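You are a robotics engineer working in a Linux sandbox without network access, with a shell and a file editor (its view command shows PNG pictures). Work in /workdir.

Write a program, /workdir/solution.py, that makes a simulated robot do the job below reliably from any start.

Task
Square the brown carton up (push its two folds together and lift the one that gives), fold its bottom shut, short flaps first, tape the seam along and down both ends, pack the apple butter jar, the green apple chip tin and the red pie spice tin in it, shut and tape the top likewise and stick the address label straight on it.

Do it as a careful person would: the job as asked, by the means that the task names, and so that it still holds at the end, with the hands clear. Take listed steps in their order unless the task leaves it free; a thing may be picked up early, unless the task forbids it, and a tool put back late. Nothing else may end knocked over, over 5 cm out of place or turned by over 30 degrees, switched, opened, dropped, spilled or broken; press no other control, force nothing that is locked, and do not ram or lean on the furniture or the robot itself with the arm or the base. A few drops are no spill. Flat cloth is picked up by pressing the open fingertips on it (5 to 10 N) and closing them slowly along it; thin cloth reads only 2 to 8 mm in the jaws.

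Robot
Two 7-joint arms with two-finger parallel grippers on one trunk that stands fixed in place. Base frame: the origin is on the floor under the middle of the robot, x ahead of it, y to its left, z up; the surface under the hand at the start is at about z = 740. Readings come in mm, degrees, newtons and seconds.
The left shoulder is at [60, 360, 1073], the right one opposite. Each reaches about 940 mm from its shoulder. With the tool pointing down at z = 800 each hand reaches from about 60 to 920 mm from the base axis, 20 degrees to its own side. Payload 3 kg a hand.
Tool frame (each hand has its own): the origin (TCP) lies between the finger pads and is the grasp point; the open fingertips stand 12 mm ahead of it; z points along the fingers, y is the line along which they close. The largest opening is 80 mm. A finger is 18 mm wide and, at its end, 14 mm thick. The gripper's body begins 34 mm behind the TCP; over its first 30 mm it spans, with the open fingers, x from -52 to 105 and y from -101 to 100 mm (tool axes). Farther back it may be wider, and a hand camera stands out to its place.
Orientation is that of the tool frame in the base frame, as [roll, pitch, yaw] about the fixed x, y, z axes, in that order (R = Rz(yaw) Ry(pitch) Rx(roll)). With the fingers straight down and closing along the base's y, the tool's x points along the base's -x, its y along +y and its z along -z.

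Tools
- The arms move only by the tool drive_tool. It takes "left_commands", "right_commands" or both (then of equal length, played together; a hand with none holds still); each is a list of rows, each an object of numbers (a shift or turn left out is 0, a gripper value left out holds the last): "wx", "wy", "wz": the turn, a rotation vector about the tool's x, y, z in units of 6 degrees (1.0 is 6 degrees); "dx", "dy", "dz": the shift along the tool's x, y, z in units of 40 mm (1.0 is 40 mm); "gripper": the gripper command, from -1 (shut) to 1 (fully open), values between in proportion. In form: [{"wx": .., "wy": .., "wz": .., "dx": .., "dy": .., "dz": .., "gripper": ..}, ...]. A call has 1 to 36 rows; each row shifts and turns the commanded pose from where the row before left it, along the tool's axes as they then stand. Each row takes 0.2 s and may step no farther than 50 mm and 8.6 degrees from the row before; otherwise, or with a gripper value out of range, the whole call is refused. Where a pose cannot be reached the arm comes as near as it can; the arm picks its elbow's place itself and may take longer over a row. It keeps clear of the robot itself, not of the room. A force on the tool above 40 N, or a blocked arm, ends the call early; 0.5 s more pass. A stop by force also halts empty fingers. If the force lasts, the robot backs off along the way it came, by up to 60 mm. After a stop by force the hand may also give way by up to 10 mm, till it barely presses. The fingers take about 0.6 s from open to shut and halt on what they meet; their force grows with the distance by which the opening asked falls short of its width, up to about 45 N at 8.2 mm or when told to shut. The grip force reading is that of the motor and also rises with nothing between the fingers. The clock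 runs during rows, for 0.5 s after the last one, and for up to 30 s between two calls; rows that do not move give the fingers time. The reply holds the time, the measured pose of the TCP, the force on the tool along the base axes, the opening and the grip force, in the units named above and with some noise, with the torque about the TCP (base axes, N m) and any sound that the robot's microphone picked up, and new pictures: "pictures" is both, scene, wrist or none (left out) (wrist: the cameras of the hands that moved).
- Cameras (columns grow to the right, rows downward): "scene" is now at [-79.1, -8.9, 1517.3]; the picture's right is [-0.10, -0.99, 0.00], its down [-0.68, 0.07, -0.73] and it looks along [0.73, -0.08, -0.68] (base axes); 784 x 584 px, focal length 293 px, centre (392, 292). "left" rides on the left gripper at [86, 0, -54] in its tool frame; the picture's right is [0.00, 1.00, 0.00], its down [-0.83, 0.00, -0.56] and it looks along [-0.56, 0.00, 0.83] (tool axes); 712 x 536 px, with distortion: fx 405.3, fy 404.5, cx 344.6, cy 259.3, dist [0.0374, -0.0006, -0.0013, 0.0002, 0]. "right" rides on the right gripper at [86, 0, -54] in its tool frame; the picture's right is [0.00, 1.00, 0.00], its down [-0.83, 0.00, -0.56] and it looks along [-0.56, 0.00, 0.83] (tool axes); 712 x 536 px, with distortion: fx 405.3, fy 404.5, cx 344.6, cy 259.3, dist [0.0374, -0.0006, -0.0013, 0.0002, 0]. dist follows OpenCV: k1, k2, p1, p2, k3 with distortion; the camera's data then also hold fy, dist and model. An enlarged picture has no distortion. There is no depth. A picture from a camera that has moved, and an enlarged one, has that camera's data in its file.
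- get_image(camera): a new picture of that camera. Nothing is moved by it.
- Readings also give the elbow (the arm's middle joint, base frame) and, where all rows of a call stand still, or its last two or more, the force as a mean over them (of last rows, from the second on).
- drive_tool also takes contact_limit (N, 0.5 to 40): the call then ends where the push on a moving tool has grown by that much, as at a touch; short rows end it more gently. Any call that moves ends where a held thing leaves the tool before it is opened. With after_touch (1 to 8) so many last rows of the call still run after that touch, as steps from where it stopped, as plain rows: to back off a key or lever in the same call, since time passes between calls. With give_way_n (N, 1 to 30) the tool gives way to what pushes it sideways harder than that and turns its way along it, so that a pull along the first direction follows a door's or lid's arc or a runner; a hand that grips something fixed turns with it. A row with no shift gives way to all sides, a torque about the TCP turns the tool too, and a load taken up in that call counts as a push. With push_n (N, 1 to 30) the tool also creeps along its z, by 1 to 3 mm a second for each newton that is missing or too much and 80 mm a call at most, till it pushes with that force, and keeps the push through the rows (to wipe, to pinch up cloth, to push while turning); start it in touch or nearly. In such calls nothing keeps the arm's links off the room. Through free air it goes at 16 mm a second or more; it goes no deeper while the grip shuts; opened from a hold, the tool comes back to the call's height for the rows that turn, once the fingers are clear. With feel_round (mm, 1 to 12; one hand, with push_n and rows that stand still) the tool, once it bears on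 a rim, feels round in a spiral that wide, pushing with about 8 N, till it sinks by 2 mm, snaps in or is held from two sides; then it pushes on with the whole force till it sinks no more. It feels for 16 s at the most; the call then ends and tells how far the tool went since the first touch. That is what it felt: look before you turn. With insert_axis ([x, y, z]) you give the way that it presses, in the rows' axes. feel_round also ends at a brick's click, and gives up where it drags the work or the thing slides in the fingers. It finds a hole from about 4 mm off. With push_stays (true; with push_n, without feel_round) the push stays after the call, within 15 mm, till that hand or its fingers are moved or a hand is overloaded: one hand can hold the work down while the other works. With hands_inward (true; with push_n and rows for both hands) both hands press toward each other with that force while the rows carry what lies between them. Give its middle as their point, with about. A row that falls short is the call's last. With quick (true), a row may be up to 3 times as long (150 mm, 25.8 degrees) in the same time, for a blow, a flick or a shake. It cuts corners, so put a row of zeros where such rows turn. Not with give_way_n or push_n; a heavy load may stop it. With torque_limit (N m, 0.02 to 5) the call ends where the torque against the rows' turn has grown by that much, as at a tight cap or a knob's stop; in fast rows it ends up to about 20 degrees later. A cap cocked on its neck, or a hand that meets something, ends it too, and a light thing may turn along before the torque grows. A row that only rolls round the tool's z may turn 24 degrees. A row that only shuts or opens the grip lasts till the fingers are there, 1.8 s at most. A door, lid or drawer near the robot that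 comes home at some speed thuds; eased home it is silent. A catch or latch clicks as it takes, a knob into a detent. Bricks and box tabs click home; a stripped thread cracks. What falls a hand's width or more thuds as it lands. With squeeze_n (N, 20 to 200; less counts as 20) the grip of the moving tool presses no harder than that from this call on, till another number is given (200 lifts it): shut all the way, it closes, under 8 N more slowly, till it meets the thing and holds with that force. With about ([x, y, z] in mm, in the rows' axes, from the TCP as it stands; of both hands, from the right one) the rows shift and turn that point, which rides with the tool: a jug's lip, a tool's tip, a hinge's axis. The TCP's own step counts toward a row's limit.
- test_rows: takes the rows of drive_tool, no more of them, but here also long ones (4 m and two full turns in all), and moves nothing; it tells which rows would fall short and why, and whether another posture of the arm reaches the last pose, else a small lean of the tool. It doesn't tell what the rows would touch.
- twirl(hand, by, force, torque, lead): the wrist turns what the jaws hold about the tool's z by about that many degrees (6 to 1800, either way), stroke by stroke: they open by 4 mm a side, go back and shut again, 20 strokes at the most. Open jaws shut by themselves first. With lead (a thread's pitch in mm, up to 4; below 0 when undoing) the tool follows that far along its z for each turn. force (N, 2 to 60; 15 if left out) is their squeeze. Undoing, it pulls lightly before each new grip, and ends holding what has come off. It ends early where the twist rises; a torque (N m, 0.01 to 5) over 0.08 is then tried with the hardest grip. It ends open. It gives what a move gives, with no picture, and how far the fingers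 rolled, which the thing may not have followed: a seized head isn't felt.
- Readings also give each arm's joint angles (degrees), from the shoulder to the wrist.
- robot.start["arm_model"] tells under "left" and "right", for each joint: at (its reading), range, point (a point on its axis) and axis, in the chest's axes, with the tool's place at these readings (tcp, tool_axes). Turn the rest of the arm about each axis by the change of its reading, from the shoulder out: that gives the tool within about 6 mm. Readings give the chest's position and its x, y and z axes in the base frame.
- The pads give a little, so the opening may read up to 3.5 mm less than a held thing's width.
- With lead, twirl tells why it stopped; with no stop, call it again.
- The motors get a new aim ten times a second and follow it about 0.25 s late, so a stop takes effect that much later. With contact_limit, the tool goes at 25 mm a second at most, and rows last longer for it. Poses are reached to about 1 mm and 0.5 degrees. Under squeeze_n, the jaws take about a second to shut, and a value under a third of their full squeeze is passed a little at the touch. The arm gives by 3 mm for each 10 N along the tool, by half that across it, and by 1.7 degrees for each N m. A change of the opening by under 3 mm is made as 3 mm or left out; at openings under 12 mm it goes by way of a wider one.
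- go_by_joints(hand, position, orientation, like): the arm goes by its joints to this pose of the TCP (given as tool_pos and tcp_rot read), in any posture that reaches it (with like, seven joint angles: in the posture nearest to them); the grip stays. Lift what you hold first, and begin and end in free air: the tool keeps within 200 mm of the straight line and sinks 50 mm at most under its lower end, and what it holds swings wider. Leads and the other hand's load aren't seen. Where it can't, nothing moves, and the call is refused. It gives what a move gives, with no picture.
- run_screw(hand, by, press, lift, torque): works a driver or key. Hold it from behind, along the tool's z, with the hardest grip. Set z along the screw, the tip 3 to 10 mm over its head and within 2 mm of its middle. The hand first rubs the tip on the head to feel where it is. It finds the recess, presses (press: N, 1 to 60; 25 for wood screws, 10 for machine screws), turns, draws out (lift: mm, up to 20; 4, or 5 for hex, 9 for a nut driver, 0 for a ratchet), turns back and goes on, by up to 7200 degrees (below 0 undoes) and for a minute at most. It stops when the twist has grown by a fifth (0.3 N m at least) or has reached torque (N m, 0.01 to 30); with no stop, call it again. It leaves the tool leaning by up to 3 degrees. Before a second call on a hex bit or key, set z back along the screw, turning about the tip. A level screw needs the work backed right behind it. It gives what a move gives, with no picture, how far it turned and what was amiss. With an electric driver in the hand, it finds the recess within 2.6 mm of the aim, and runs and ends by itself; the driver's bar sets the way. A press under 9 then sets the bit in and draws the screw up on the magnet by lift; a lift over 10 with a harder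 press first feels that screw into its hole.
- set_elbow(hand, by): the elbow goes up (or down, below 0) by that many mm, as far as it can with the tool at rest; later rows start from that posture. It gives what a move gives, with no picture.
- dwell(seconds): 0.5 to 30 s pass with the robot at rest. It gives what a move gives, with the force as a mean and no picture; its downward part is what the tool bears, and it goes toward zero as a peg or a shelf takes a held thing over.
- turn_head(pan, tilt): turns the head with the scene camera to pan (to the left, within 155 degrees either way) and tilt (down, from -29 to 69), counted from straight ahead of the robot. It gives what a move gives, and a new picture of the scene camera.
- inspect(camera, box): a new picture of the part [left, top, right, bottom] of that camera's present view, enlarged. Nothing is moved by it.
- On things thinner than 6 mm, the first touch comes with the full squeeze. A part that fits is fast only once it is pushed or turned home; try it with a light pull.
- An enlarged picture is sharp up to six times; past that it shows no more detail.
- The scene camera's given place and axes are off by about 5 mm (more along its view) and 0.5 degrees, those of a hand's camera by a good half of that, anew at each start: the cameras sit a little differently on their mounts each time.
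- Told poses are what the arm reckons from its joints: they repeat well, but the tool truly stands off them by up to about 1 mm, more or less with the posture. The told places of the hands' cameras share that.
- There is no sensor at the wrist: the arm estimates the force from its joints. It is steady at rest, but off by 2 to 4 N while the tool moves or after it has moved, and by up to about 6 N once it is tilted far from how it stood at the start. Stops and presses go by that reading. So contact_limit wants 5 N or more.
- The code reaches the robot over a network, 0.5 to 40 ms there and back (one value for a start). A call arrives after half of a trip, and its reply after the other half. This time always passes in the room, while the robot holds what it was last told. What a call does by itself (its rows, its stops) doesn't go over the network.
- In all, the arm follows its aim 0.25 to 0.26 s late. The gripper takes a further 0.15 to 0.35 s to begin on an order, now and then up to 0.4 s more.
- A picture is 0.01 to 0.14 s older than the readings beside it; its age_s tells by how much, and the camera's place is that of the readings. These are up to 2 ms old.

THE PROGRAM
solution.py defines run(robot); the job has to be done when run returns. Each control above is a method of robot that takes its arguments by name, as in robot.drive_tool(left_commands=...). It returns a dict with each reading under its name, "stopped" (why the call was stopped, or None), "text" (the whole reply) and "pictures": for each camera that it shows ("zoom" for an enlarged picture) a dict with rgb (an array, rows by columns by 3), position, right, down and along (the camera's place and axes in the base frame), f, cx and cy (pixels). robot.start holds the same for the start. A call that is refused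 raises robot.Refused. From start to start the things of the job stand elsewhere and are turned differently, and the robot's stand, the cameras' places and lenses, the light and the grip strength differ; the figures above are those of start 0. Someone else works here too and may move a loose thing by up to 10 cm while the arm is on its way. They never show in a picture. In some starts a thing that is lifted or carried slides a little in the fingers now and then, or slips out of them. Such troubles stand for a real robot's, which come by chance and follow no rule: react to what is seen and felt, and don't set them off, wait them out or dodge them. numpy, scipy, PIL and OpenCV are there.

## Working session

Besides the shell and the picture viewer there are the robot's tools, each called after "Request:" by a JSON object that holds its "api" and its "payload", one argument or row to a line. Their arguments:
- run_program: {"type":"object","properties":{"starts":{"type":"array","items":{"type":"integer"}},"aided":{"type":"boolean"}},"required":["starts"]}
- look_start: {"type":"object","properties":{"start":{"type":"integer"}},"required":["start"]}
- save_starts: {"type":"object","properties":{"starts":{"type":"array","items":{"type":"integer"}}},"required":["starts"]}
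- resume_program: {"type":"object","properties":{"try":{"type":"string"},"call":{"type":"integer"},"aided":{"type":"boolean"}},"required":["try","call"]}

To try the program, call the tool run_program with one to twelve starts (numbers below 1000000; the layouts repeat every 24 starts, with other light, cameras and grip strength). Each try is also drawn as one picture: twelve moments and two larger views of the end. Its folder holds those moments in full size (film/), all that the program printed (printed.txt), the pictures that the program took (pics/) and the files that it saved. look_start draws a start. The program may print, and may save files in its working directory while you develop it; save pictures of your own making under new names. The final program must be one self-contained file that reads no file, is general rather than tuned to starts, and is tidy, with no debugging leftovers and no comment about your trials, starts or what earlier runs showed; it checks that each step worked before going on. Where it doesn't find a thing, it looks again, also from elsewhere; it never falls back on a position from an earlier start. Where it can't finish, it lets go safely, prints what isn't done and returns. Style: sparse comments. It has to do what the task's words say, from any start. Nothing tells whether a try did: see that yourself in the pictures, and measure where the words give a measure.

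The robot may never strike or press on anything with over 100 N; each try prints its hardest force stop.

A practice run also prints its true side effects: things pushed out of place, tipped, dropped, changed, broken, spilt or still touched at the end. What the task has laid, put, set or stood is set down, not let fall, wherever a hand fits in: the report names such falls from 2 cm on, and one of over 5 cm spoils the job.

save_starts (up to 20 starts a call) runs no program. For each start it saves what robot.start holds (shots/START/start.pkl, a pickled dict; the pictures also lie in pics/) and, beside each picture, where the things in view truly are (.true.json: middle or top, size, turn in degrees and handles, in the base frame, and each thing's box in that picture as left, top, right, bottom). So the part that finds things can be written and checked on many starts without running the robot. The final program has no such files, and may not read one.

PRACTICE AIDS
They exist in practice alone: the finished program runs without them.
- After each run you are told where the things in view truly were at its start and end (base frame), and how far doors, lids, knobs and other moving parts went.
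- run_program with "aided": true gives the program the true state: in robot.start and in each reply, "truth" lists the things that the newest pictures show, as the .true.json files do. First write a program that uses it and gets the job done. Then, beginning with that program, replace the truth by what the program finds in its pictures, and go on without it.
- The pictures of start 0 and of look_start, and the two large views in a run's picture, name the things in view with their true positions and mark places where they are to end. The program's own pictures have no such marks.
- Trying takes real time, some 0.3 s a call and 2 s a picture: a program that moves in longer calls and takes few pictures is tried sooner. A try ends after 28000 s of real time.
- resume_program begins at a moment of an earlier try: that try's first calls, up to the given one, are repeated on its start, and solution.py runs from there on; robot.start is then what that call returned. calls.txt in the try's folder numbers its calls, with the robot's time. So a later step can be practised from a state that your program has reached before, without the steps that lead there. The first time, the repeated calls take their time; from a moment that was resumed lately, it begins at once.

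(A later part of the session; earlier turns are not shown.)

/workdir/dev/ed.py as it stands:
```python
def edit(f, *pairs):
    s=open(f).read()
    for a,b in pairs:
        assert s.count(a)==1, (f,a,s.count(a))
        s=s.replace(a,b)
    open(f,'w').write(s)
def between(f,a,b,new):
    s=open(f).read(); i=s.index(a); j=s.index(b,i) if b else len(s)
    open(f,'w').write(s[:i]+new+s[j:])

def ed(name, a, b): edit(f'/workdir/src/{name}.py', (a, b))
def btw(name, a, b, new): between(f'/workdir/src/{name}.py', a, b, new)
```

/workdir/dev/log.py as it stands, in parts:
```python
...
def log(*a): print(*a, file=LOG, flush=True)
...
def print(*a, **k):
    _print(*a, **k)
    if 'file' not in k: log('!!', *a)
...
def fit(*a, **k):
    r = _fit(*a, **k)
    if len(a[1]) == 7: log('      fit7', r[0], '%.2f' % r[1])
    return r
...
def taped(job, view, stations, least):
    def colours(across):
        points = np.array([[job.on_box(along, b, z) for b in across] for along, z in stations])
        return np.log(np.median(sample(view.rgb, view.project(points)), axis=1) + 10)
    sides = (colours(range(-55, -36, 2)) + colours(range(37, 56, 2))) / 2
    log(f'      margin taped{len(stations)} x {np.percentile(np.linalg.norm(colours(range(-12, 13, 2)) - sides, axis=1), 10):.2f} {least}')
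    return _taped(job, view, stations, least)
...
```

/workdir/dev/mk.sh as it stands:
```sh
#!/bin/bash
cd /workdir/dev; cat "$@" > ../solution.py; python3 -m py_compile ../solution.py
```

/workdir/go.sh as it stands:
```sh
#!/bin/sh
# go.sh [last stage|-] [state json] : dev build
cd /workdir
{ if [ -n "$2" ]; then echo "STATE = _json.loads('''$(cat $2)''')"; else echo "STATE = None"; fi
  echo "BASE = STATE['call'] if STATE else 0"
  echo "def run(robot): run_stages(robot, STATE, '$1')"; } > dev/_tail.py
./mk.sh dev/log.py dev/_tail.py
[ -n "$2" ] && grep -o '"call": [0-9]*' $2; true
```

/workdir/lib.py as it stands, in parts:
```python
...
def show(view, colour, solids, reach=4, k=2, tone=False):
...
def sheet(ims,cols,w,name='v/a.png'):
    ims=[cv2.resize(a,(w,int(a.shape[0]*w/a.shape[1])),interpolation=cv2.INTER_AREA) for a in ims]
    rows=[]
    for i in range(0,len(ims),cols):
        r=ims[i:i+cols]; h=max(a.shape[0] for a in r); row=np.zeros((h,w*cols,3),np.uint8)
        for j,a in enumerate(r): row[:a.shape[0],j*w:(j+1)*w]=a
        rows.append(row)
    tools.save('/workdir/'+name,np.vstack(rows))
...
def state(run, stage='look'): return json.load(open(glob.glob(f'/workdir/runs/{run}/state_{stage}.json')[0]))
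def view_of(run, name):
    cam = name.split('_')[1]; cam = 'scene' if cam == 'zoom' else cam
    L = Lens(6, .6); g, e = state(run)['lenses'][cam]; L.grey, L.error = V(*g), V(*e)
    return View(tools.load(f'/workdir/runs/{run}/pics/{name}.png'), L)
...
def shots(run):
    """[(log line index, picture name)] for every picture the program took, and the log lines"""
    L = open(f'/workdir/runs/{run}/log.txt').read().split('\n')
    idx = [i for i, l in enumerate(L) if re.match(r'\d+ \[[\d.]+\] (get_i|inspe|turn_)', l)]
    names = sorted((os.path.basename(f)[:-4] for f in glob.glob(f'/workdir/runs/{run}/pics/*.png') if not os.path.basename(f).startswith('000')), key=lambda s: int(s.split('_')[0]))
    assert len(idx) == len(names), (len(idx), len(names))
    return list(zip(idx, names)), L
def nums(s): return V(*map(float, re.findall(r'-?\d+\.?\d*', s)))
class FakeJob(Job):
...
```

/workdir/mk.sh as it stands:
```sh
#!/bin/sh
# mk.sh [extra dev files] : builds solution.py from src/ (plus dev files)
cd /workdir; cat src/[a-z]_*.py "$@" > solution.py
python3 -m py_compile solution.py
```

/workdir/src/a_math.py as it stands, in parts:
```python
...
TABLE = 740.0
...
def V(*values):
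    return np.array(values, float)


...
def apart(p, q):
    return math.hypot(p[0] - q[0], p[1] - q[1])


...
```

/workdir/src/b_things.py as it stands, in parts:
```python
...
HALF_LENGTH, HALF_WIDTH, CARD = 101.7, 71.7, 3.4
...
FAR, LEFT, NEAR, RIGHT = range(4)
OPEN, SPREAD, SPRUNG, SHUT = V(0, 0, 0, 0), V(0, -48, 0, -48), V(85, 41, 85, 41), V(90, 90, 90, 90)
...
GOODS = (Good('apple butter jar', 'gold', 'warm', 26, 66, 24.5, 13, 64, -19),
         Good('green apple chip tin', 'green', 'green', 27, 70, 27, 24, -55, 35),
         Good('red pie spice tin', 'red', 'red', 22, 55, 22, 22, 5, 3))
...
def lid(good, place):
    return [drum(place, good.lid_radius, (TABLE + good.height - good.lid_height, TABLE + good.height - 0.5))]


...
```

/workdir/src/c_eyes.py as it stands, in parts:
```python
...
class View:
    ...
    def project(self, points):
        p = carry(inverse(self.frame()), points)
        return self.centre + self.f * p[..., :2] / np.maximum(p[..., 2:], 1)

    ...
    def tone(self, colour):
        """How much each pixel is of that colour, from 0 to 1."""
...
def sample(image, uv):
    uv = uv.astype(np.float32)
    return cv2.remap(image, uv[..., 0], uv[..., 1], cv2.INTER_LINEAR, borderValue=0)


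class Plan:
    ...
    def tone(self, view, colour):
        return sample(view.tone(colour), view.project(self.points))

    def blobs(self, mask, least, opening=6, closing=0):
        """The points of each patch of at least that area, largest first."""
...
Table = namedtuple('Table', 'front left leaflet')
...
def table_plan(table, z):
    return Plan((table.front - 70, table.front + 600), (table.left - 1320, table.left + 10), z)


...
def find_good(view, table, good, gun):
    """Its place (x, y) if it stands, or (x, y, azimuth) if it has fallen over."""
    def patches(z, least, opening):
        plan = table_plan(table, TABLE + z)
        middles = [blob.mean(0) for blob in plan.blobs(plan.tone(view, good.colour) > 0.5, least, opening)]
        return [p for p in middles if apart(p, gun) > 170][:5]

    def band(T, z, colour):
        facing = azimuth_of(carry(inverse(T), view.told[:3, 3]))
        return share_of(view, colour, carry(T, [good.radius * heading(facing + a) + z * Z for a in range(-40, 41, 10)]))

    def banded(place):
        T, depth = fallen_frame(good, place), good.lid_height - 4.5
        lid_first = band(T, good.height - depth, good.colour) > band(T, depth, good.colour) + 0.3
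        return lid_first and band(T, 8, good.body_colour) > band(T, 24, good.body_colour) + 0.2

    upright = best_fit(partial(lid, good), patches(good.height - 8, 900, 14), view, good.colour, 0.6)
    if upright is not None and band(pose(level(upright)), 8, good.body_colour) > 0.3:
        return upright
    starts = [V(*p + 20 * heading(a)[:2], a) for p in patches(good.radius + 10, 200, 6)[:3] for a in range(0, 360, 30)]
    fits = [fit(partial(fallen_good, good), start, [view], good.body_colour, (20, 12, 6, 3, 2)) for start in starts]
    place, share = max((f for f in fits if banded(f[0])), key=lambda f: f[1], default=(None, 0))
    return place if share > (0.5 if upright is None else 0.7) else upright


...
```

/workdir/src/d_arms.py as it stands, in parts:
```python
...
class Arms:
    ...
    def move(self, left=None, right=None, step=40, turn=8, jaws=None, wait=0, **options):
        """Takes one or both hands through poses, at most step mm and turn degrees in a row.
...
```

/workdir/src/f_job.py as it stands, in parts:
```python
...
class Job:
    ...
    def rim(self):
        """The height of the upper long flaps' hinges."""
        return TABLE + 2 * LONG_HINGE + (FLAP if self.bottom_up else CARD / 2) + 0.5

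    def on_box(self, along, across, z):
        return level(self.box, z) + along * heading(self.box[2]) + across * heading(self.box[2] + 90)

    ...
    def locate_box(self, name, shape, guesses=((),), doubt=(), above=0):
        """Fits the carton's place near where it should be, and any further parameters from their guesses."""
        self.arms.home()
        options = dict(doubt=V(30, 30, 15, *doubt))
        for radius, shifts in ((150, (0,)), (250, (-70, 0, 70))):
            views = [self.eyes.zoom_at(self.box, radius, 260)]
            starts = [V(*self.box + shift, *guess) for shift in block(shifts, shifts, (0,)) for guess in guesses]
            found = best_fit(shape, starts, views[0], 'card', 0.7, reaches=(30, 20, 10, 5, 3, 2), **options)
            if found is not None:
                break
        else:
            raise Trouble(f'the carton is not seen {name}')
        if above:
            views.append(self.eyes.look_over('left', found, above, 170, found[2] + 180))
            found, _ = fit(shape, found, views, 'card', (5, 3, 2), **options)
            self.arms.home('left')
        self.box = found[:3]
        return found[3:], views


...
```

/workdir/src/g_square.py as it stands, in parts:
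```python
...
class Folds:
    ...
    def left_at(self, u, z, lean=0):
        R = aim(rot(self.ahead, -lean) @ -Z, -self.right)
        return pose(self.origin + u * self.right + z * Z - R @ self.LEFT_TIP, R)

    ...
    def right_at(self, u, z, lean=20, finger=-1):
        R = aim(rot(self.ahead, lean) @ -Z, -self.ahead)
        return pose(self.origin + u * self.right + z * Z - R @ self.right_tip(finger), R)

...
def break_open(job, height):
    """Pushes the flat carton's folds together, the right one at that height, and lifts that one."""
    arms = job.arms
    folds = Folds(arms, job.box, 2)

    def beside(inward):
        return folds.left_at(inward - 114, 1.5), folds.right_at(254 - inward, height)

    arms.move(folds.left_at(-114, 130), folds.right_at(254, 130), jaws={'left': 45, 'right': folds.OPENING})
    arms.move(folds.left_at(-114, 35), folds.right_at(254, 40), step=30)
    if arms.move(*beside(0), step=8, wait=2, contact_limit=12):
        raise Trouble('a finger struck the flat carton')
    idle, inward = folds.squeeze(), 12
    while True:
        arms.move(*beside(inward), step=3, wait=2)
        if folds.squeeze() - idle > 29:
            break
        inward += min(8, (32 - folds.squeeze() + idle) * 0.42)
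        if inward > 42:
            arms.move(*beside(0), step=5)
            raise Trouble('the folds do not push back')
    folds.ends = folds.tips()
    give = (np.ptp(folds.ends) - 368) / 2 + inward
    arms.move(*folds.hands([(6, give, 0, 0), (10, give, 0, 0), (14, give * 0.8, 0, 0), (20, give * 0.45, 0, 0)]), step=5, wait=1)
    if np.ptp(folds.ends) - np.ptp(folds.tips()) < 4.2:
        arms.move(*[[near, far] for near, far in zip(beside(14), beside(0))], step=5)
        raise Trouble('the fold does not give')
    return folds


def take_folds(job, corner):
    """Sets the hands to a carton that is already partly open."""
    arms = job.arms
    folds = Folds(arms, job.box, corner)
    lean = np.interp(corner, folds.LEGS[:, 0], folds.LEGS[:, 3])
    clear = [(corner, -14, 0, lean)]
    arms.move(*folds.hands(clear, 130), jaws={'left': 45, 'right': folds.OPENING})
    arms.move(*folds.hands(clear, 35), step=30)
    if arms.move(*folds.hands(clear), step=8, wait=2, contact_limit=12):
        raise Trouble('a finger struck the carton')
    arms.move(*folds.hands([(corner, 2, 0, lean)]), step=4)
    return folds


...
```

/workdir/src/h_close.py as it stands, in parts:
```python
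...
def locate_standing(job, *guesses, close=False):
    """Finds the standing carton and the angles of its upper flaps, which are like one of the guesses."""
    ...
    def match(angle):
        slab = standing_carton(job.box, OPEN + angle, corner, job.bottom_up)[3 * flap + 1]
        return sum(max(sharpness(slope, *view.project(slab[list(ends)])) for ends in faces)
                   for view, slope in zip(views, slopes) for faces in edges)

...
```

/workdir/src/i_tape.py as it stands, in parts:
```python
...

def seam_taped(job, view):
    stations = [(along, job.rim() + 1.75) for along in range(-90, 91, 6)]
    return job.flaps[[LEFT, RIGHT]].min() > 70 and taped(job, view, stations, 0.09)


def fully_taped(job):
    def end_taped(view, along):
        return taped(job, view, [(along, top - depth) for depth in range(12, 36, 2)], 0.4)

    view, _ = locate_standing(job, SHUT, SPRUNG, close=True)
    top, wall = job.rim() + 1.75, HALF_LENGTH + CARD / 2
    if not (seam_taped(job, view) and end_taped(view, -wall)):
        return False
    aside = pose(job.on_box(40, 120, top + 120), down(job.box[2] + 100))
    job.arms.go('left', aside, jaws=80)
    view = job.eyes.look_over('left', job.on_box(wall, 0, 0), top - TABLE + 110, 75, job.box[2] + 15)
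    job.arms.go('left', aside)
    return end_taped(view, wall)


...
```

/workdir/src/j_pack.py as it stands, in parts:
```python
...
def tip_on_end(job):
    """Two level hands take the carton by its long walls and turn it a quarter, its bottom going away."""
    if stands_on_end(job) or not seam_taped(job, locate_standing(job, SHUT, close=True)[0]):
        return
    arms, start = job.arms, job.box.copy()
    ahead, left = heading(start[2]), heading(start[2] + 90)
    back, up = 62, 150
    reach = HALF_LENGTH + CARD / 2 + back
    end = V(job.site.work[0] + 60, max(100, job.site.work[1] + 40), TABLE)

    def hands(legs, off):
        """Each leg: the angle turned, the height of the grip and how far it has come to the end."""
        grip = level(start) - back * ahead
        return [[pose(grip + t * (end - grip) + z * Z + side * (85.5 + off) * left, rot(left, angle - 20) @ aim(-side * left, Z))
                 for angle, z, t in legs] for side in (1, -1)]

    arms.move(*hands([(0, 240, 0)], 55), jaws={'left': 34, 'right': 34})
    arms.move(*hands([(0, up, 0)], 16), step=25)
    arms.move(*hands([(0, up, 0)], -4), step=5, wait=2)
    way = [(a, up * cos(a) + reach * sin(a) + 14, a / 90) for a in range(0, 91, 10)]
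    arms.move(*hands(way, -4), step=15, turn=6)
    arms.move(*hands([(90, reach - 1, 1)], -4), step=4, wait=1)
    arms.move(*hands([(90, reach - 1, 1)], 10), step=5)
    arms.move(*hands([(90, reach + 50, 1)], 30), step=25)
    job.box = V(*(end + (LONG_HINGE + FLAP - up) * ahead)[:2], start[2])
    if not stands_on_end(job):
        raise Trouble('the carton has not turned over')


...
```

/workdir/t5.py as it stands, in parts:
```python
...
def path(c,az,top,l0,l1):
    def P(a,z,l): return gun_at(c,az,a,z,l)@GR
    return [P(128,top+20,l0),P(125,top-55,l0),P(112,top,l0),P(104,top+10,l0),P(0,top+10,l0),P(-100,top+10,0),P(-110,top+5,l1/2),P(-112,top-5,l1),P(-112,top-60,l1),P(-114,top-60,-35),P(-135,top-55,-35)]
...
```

```bash
cd /workdir/dev && python3 - <<'E'
from ed import *
ed('g_square', """    def beside(inward):
        return folds.left_at(inward - 114, 1.5), folds.right_at(254 - inward, height)
""", """    def beside(inward, up=0):
        return folds.left_at(inward - 114, 1.5 + up), folds.right_at(254 - inward, height + up)
""")
ed('g_square', "if arms.move(*beside(0), step=8, wait=2, contact_limit=12):", "if arms.move(*beside(0, 3.5), step=8, wait=2, contact_limit=12):")
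ed('g_square', "if arms.move(*folds.hands(clear), step=8, wait=2, contact_limit=12):", "if arms.move(*folds.hands(clear, 3.5), step=8, wait=2, contact_limit=12):")
E
cd /workdir; python3 margins.py 082; cat margins.py; grep -n "margin find_good" runs/082_start134/log.txt | head -30
```

```text
('locate_lying>locate_box', 'card', '0.7') 25 0.81(140) 0.82(140) 0.93(134) 0.93(134) 0.94(133) 0.94(133) 0.94(138) median 0.99
('locate_standing>locate_box', 'card', '0.7') 313 0.65(121) 0.66(121) 0.73(134) 0.78(134) 0.80(140) 0.80(140) 0.80(140) median 0.91
('press_label>label_on_top', 'white', '0.6') 22 1.00(126) 1.00(126) 1.00(132) 1.00(132) 1.00(133) 1.00(133) 1.00(134) median 1.00
('return_gun>locate_gun', 'red', '0.6') 11 0.93(133) 0.97(134) 0.98(137) 0.99(138) 0.99(141) 1.00(126) 1.00(132) median 1.00
('search>find_good', 'gold', '0.6') 72 0.63(134) 0.63(134) 0.63(134) 0.65(134) 0.67(134) 0.70(134) 0.73(136) median 1.00
('search>find_good', 'green', '0.6') 87 0.25(134) 0.89(139) 0.90(139) 0.92(139) 0.93(137) 0.93(137) 0.93(137) median 0.99
('search>find_good', 'red', '0.6') 100 0.86(137) 0.88(132) 0.88(132) 0.88(132) 0.88(132) 0.88(137) 0.89(132) median 0.95
('search>find_gun', 'red', '0.6') 51 0.84(138) 0.84(138) 0.85(138) 0.86(126) 0.86(138) 0.92(133) 0.92(133) median 0.96
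('search>find_label', 'white', '0.6') 23 0.96(139) 0.97(139) 0.97(141) 0.97(141) 0.98(135) 0.98(135) 0.98(136) median 1.00
('take_gun>locate_gun', 'red', '0.6') 27 0.93(133) 0.94(133) 0.95(136) 0.97(134) 0.97(137) 0.98(134) 0.98(137) median 1.00
('take_label>locate_label', 'white', '0.6') 11 0.98(141) 0.99(139) 1.00(126) 1.00(132) 1.00(133) 1.00(134) 1.00(135) median 1.00
('taped12', 'x', '0.4') 46 0.44(133) 0.53(137) 0.54(133) 0.57(137) 0.60(138) 0.60(140) 0.62(126) median 0.93
('taped31', 'x', '0.09') 35 0.15(141) 0.15(141) 0.15(141) 0.21(135) 0.21(135) 0.21(135) 0.24(139) median 0.55
('white_on_feeder', 'x', '0.25') 22 0.00(132) 0.00(141) 0.01(138) 0.01(140) 0.02(133) 0.02(134) 0.02(135) median 0.54
import sys,glob,re,collections
M=collections.defaultdict(list)
for p in sys.argv[1:]:
  for f in glob.glob(f'runs/{p}*/log.txt'):
    for l in open(f):
        w=l.split()
        if w and w[0]=='margin': M[(w[1],w[2],w[4])].append((float(w[3]),f.split('/')[1].replace('_start','/')))
for k,v in sorted(M.items()):
    v.sort(); print(k,len(v),' '.join(f'{a:.2f}({r[4:]})' for a,r in v[:7]),'median %.2f'%v[len(v)//2][0])
```

```bash
cd /workdir; cat > t12.py <<'E'
from lib import *
run='082_start134'
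S,L=shots(run)
ims=[]
for i,name in S:
    for k in range(1,3):
        if i+k<len(L) and 'search>find_good gold' in L[i+k] and (k==1 or not re.match(r'\d',L[i+1])):
            sh=float(L[i+k].split()[3]); print(name,L[i+k].strip(), L[i+k+1].strip())
            if sh<0.7:
                v=view_of(run,name); p=nums(L[i+k+1])[:2]
                if len(ims)<4: ims+= [show(v,'gold',lid(GOODS[0],p),3,6),show(v,'gold',lid(GOODS[0],p),3,6,True)]
sheet(ims,4,380)
E
python3 t12.py
```

```text
021_zoom margin search>find_good gold 0.67 0.6 look_for [590.8 451.3]
024_zoom margin search>find_good gold 0.65 0.6 look_for [590.8 451.4]
040_zoom margin search>find_good gold 0.63 0.6 look_for [590.8 451.4]
056_zoom margin search>find_good gold 0.63 0.6 look_for [591.  451.3]
072_zoom margin search>find_good gold 0.63 0.6 look_for [606.3 486. ]
299_zoom margin search>find_good gold 0.70 0.6 look_for [606.1 485.9]
```

View /workdir/v/a.png

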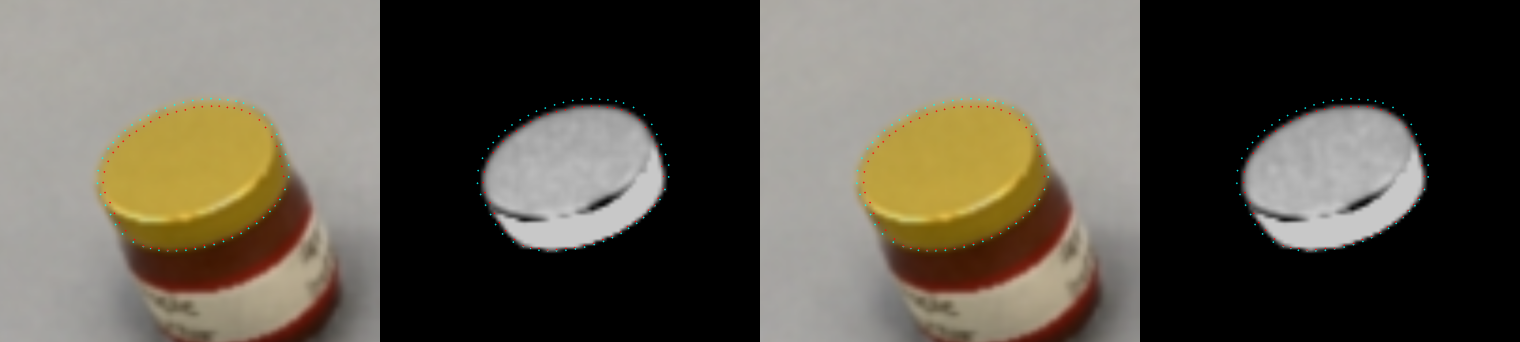

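```bash
cd /workdir; cat > t12.py <<'E'
from lib import *
import collections
res=collections.defaultdict(list)
for d in sorted(glob.glob('runs/0[6-8]*_start*')):
    run=d[5:]
    if not os.path.exists(d+'/log.txt') or not os.path.exists(d+'/state_look.json'): continue
    try: S,L=shots(run)
    except AssertionError: continue
    st=state(run); t=st['table']; table=Table(t[0],t[1],None)
    for i,name in S:
        j=i+1
        while j<len(L) and 'margin' in L[j]: j+=1
        if j<len(L) and L[j].strip().startswith('look_for') and len(nums(L[j]))==3:
            v=view_of(run,name); p=nums(L[j])
            for good in GOODS:
                plan = table_plan(table, TABLE + good.height-8)
                ms=[b.mean(0) for b in plan.blobs(plan.tone(v, good.colour) > 0.5, 900, 14)]
                ms=[m for m in ms if apart(m,p)<60]
                if not ms: continue
                f=find_good(v,table,good,V(*st['gun']))
                if f is None or len(f)<3: continue
                sh=[max(fit(partial(lid,good),m,[v],good.colour,slack=s)[1] for m in ms) for s in (1.2,1.8)]
                print(run,name,good.colour,'%.2f %.2f'%tuple(sh))
E
python3 t12.py
```

```text
075_start32 037_zoom green 0.42 0.50
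075_start32 040_zoom green 0.42 0.50
075_start32 043_zoom green 0.42 0.50
075_start32 047_zoom green 0.42 0.50
075_start32 050_zoom green 0.42 0.50
082_start134 332_zoom green 0.25 0.31
```

```bash
cd /workdir; cat > t12.py <<'E'
from lib import *
for d in sorted(glob.glob('runs/082_start*')):
    L=open(d+'/log.txt').read().split('\n')
    print(d[5:], [l.split()[3] for l in L if 'margin taped12' in l], end=' ')
    run=d[5:]; S,L=shots(run)
    out=[]
    for stage,bu in (('fold1',True),('fold2',False)):
        try: st=state(run,stage)
        except Exception: continue
        k=next(i for i,l in enumerate(L) if l.startswith(f'== {stage} done'))
        name=[n for i,n in S if i<k and 'zoom' in n][-1]
        v=view_of(run,name); job=FakeJob(st['box'],bu); top=job.rim()+1.75; wall=HALF_LENGTH+CARD/2
        stations=[(-wall, top - depth) for depth in range(12, 36, 2)]
        def colours(across):
            points = np.array([[job.on_box(along, b, z) for b in across] for along, z in stations])
            return np.log(np.median(sample(v.rgb, v.project(points)), axis=1) + 10)
        sides = (colours(range(-55, -36, 2)) + colours(range(37, 56, 2))) / 2
        out.append('%.2f'%np.percentile(np.linalg.norm(colours(range(-12, 13, 2)) - sides, axis=1), 10))
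    print('untaped',out)
E
python3 t12.py
```

```text
082_start121 ['1.10', '0.86'] untaped ['0.02']
082_start126 ['1.13', '0.64', '1.11', '0.62'] untaped ['0.08', '0.04']
082_start132 ['1.12', '0.62', '1.11', '0.69'] untaped ['0.05', '0.02']
082_start133 ['1.00', '0.44', '1.04', '0.54'] untaped ['0.07', '0.05']
082_start134 ['1.15', '0.79', '1.17', '0.86'] untaped ['0.05', '0.06']
082_start135 ['1.02', '0.81', '1.12', '0.76'] untaped ['0.03', '0.01']
082_start136 ['1.04', '0.90', '1.16', '0.91'] untaped ['0.01', '0.01']
082_start137 ['1.04', '0.53', '1.11', '0.57'] untaped ['0.05', '0.01']
082_start138 ['1.07', '0.60', '0.99', '0.68'] untaped ['0.11', '0.06']
082_start139 ['1.12', '0.87', '1.27', '0.84'] untaped ['0.03', '0.12']
082_start140 ['0.89', '0.65', '0.92', '0.60'] untaped ['0.06', '0.01']
082_start141 ['1.13', '0.93', '1.23', '0.93'] untaped ['0.02', '0.05']
```

```bash
cd /workdir; cat > t12.py <<'E'
from lib import *
def val(job,v):
    stations=[(along, job.rim() + 1.75) for along in range(-90, 91, 6)]
    def colours(across):
        points = np.array([[job.on_box(along, b, z) for b in across] for along, z in stations])
        return np.log(np.median(sample(v.rgb, v.project(points)), axis=1) + 10)
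    sides = (colours(range(-55, -36, 2)) + colours(range(37, 56, 2))) / 2
    return '%.2f'%np.percentile(np.linalg.norm(colours(range(-12, 13, 2)) - sides, axis=1), 10)
for d in sorted(glob.glob('runs/082_start*')+glob.glob('runs/075_start*')):
    run=d[5:]; S,L=shots(run)
    out=[]
    for stage,bu in (('tape1',True),('tape2',False)):
        try: st=state(run,stage)
        except Exception: continue
        k=next(i for i,l in enumerate(L) if l.startswith(f'== {stage} done'))
        names=[n for i,n in S if i<k][-3:-1]
        job=FakeJob(st['box'],bu)
        out.append([val(job,view_of(run,n)) for n in names])
    print(run,out)
E
python3 t12.py
```

```text
075_start25 []
075_start26 []
075_start27 [['0.80', '0.87'], ['0.81', '0.84']]
075_start28 [['0.13', '0.15'], ['0.12', '0.14']]
075_start30 [['0.39', '0.43'], ['0.41', '0.40']]
075_start32 []
075_start33 [['0.33', '0.31'], ['0.35', '0.21']]
075_start34 [['0.52', '0.60'], ['0.53', '0.53']]
075_start36 [['0.56', '0.61'], ['0.57', '0.59']]
075_start44 [['0.84', '0.89'], ['0.85', '0.87']]
075_start46 [['0.14', '0.20'], ['0.14', '0.16']]
075_start47 [['0.57', '0.65'], ['0.57', '0.61']]
082_start121 [['0.48', '0.56']]
082_start126 [['1.00', '1.04'], ['1.01', '1.03']]
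082_start132 [['0.60', '0.65'], ['0.61', '0.62']]
082_start133 [['1.01', '0.92'], ['1.02', '0.96']]
082_start134 [['0.42', '0.48'], ['0.45', '0.45']]
082_start135 [['0.21', '0.27'], ['0.21', '0.24']]
082_start136 [['0.39', '0.49'], ['0.42', '0.43']]
082_start137 [['0.92', '0.88'], ['0.94', '0.91']]
082_start138 [['0.55', '0.61'], ['0.56', '0.57']]
082_start139 [['0.24', '0.31'], ['0.26', '0.26']]
082_start140 [['1.03', '1.06'], ['1.04', '1.04']]
082_start141 [['0.15', '0.23'], ['0.15', '0.19']]
```

```bash
cd /workdir; cat > t12.py <<'E'
from lib import *
np.set_printoptions(precision=2)
def val(job,v):
    stations=[(along, job.rim() + 1.75) for along in range(-90, 91, 6)]
    def colours(across):
        points = np.array([[job.on_box(along, b, z) for b in across] for along, z in stations])
        return np.log(np.median(sample(v.rgb, v.project(points)), axis=1) + 10)
    sides = (colours(range(-55, -36, 2)) + colours(range(37, 56, 2))) / 2
    D=colours(range(-12, 13, 2)) - sides
    return np.median(D,axis=0), '%.2f'%np.percentile(np.linalg.norm(D,axis=1),10), np.exp(np.median(sides,axis=0)).round()
R=[];ims=[]
for d in sorted(glob.glob('runs/082_start*')+glob.glob('runs/07[05]_start*')+glob.glob('runs/06[5-9]_start*')):
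    run=d[5:]
    try: S,L=shots(run); st=state(run,'tape1'); state(run)
    except Exception: continue
    k=next(i for i,l in enumerate(L) if l.startswith(f'== tape1 done'))
    names=[n for i,n in S if i<k][-3:-1]
    if 'zoom' not in names[0]: continue
    job=FakeJob(st['box'],True)
    R.append((run,names,[val(job,view_of(run,n)) for n in names]))
R.sort(key=lambda r:r[2][0][1])
for run,names,v in R[:14]: print(run,*v[0],'|',*v[1])
for run,names,v in R[:3]:
    ims+=[view_of(run,n).rgb.clip(0,255).astype(np.uint8) for n in names]
sheet(ims,2,500)
print(len(R))
E
python3 t12.py
```

```text
075_start28 [0.13 0.04 0.02] 0.13 [173. 141. 100.] | [ 0.09 -0.06 -0.28] 0.15 [171. 137.  94.]
075_start46 [ 0.12  0.   -0.09] 0.14 [201. 159. 114.] | [ 0.08 -0.06 -0.27] 0.20 [185. 150. 103.]
082_start141 [ 0.12  0.01 -0.09] 0.15 [176. 150. 103.] | [ 0.09 -0.06 -0.32] 0.23 [168. 134.  87.]
070_start0 [ 0.11 -0.02 -0.15] 0.18 [182. 146. 100.] | [ 0.1  -0.06 -0.39] 0.24 [167. 135.  90.]
082_start135 [ 0.1  -0.03 -0.19] 0.21 [189. 151.  95.] | [ 0.09 -0.07 -0.44] 0.27 [176. 139.  90.]
082_start139 [ 0.07 -0.07 -0.24] 0.24 [233. 179. 117.] | [ 0.07 -0.1  -0.44] 0.31 [173. 136.  90.]
070_start21 [ 0.09 -0.06 -0.3 ] 0.29 [168. 136.  90.] | [ 0.07 -0.1  -0.54] 0.44 [173. 133.  81.]
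075_start33 [ 0.08 -0.08 -0.36] 0.33 [151. 120.  75.] | [ 0.1  -0.06 -0.38] 0.31 [141. 110.  66.]
075_start30 [ 0.07 -0.1  -0.4 ] 0.39 [181. 149. 106.] | [ 0.05 -0.12 -0.52] 0.43 [154. 127.  87.]
082_start136 [ 0.08 -0.09 -0.39] 0.39 [193. 156. 104.] | [ 0.05 -0.12 -0.6 ] 0.49 [184. 144.  91.]
070_start9 [ 0.06 -0.13 -0.42] 0.41 [144. 119.  84.] | [ 0.07 -0.12 -0.51] 0.47 [139. 113.  77.]
082_start134 [ 0.06 -0.12 -0.42] 0.42 [199. 159. 109.] | [ 0.04 -0.14 -0.57] 0.48 [138. 115.  79.]
070_start19 [ 0.07 -0.1  -0.42] 0.43 [206. 178. 130.] | [ 0.07 -0.11 -0.56] 0.49 [173. 142.  99.]
082_start121 [ 0.06 -0.11 -0.49] 0.48 [226. 178. 121.] | [ 0.07 -0.11 -0.64] 0.56 [205. 160. 109.]
31
```

View /workdir/v/a.png

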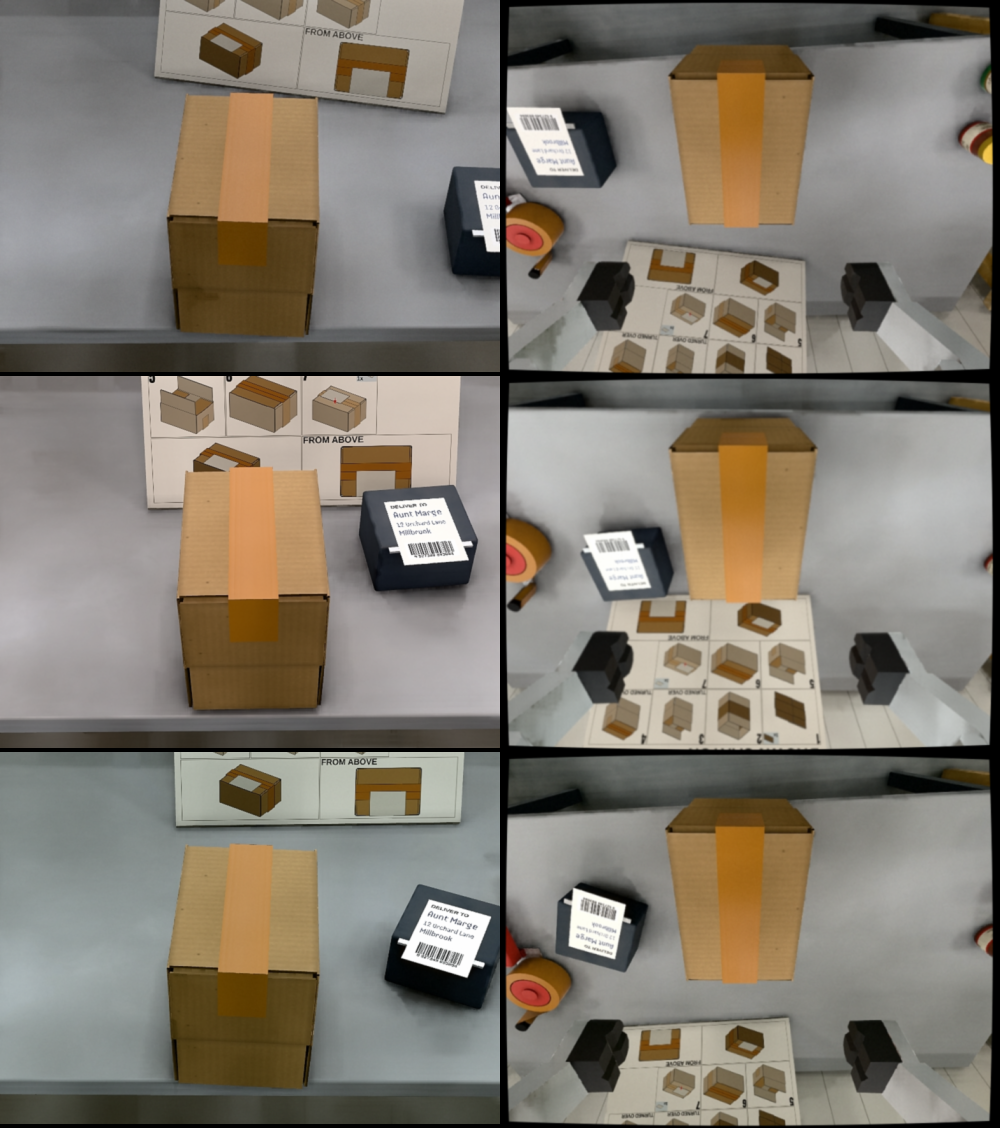

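```bash
cd /workdir/dev && python3 - <<'E'
from ed import *
ed('i_tape', """def seam_taped(job, view):
    stations = [(along, job.rim() + 1.75) for along in range(-90, 91, 6)]
    return job.flaps[[LEFT, RIGHT]].min() > 70 and taped(job, view, stations, 0.09)
""", """def seam_taped(job, views):
    stations = [(along, job.rim() + 1.75) for along in range(-90, 91, 6)]
    return job.flaps[[LEFT, RIGHT]].min() > 70 and any(taped(job, view, stations, 0.08) for view in views)
""")
ed('i_tape', "for depth in range(12, 36, 2)], 0.4)", "for depth in range(12, 36, 2)], 0.25)")
ed('i_tape', """    view, _ = locate_standing(job, SHUT, SPRUNG, close=True)
""", """    views = locate_standing(job, SHUT, SPRUNG, close=True)
""")
ed('i_tape', "if not (seam_taped(job, view) and end_taped(view, -wall)):", "if not (seam_taped(job, views) and end_taped(views[0], -wall)):")
ed('j_pack', "locate_standing(job, SHUT, close=True)[0]):", "locate_standing(job, SHUT, close=True)):")
ed('c_eyes', "view, good.colour, 0.6)", "view, good.colour, 0.6, slack=1.8)")
ed('f_job', "options = dict(doubt=V(30, 30, 15, *doubt))", "options = dict(doubt=V(30, 30, 15, *doubt), slack=1.8)")
E
cd /workdir; ./go.sh -; cp -r src bak/src_083
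```

```text
(no output)
```

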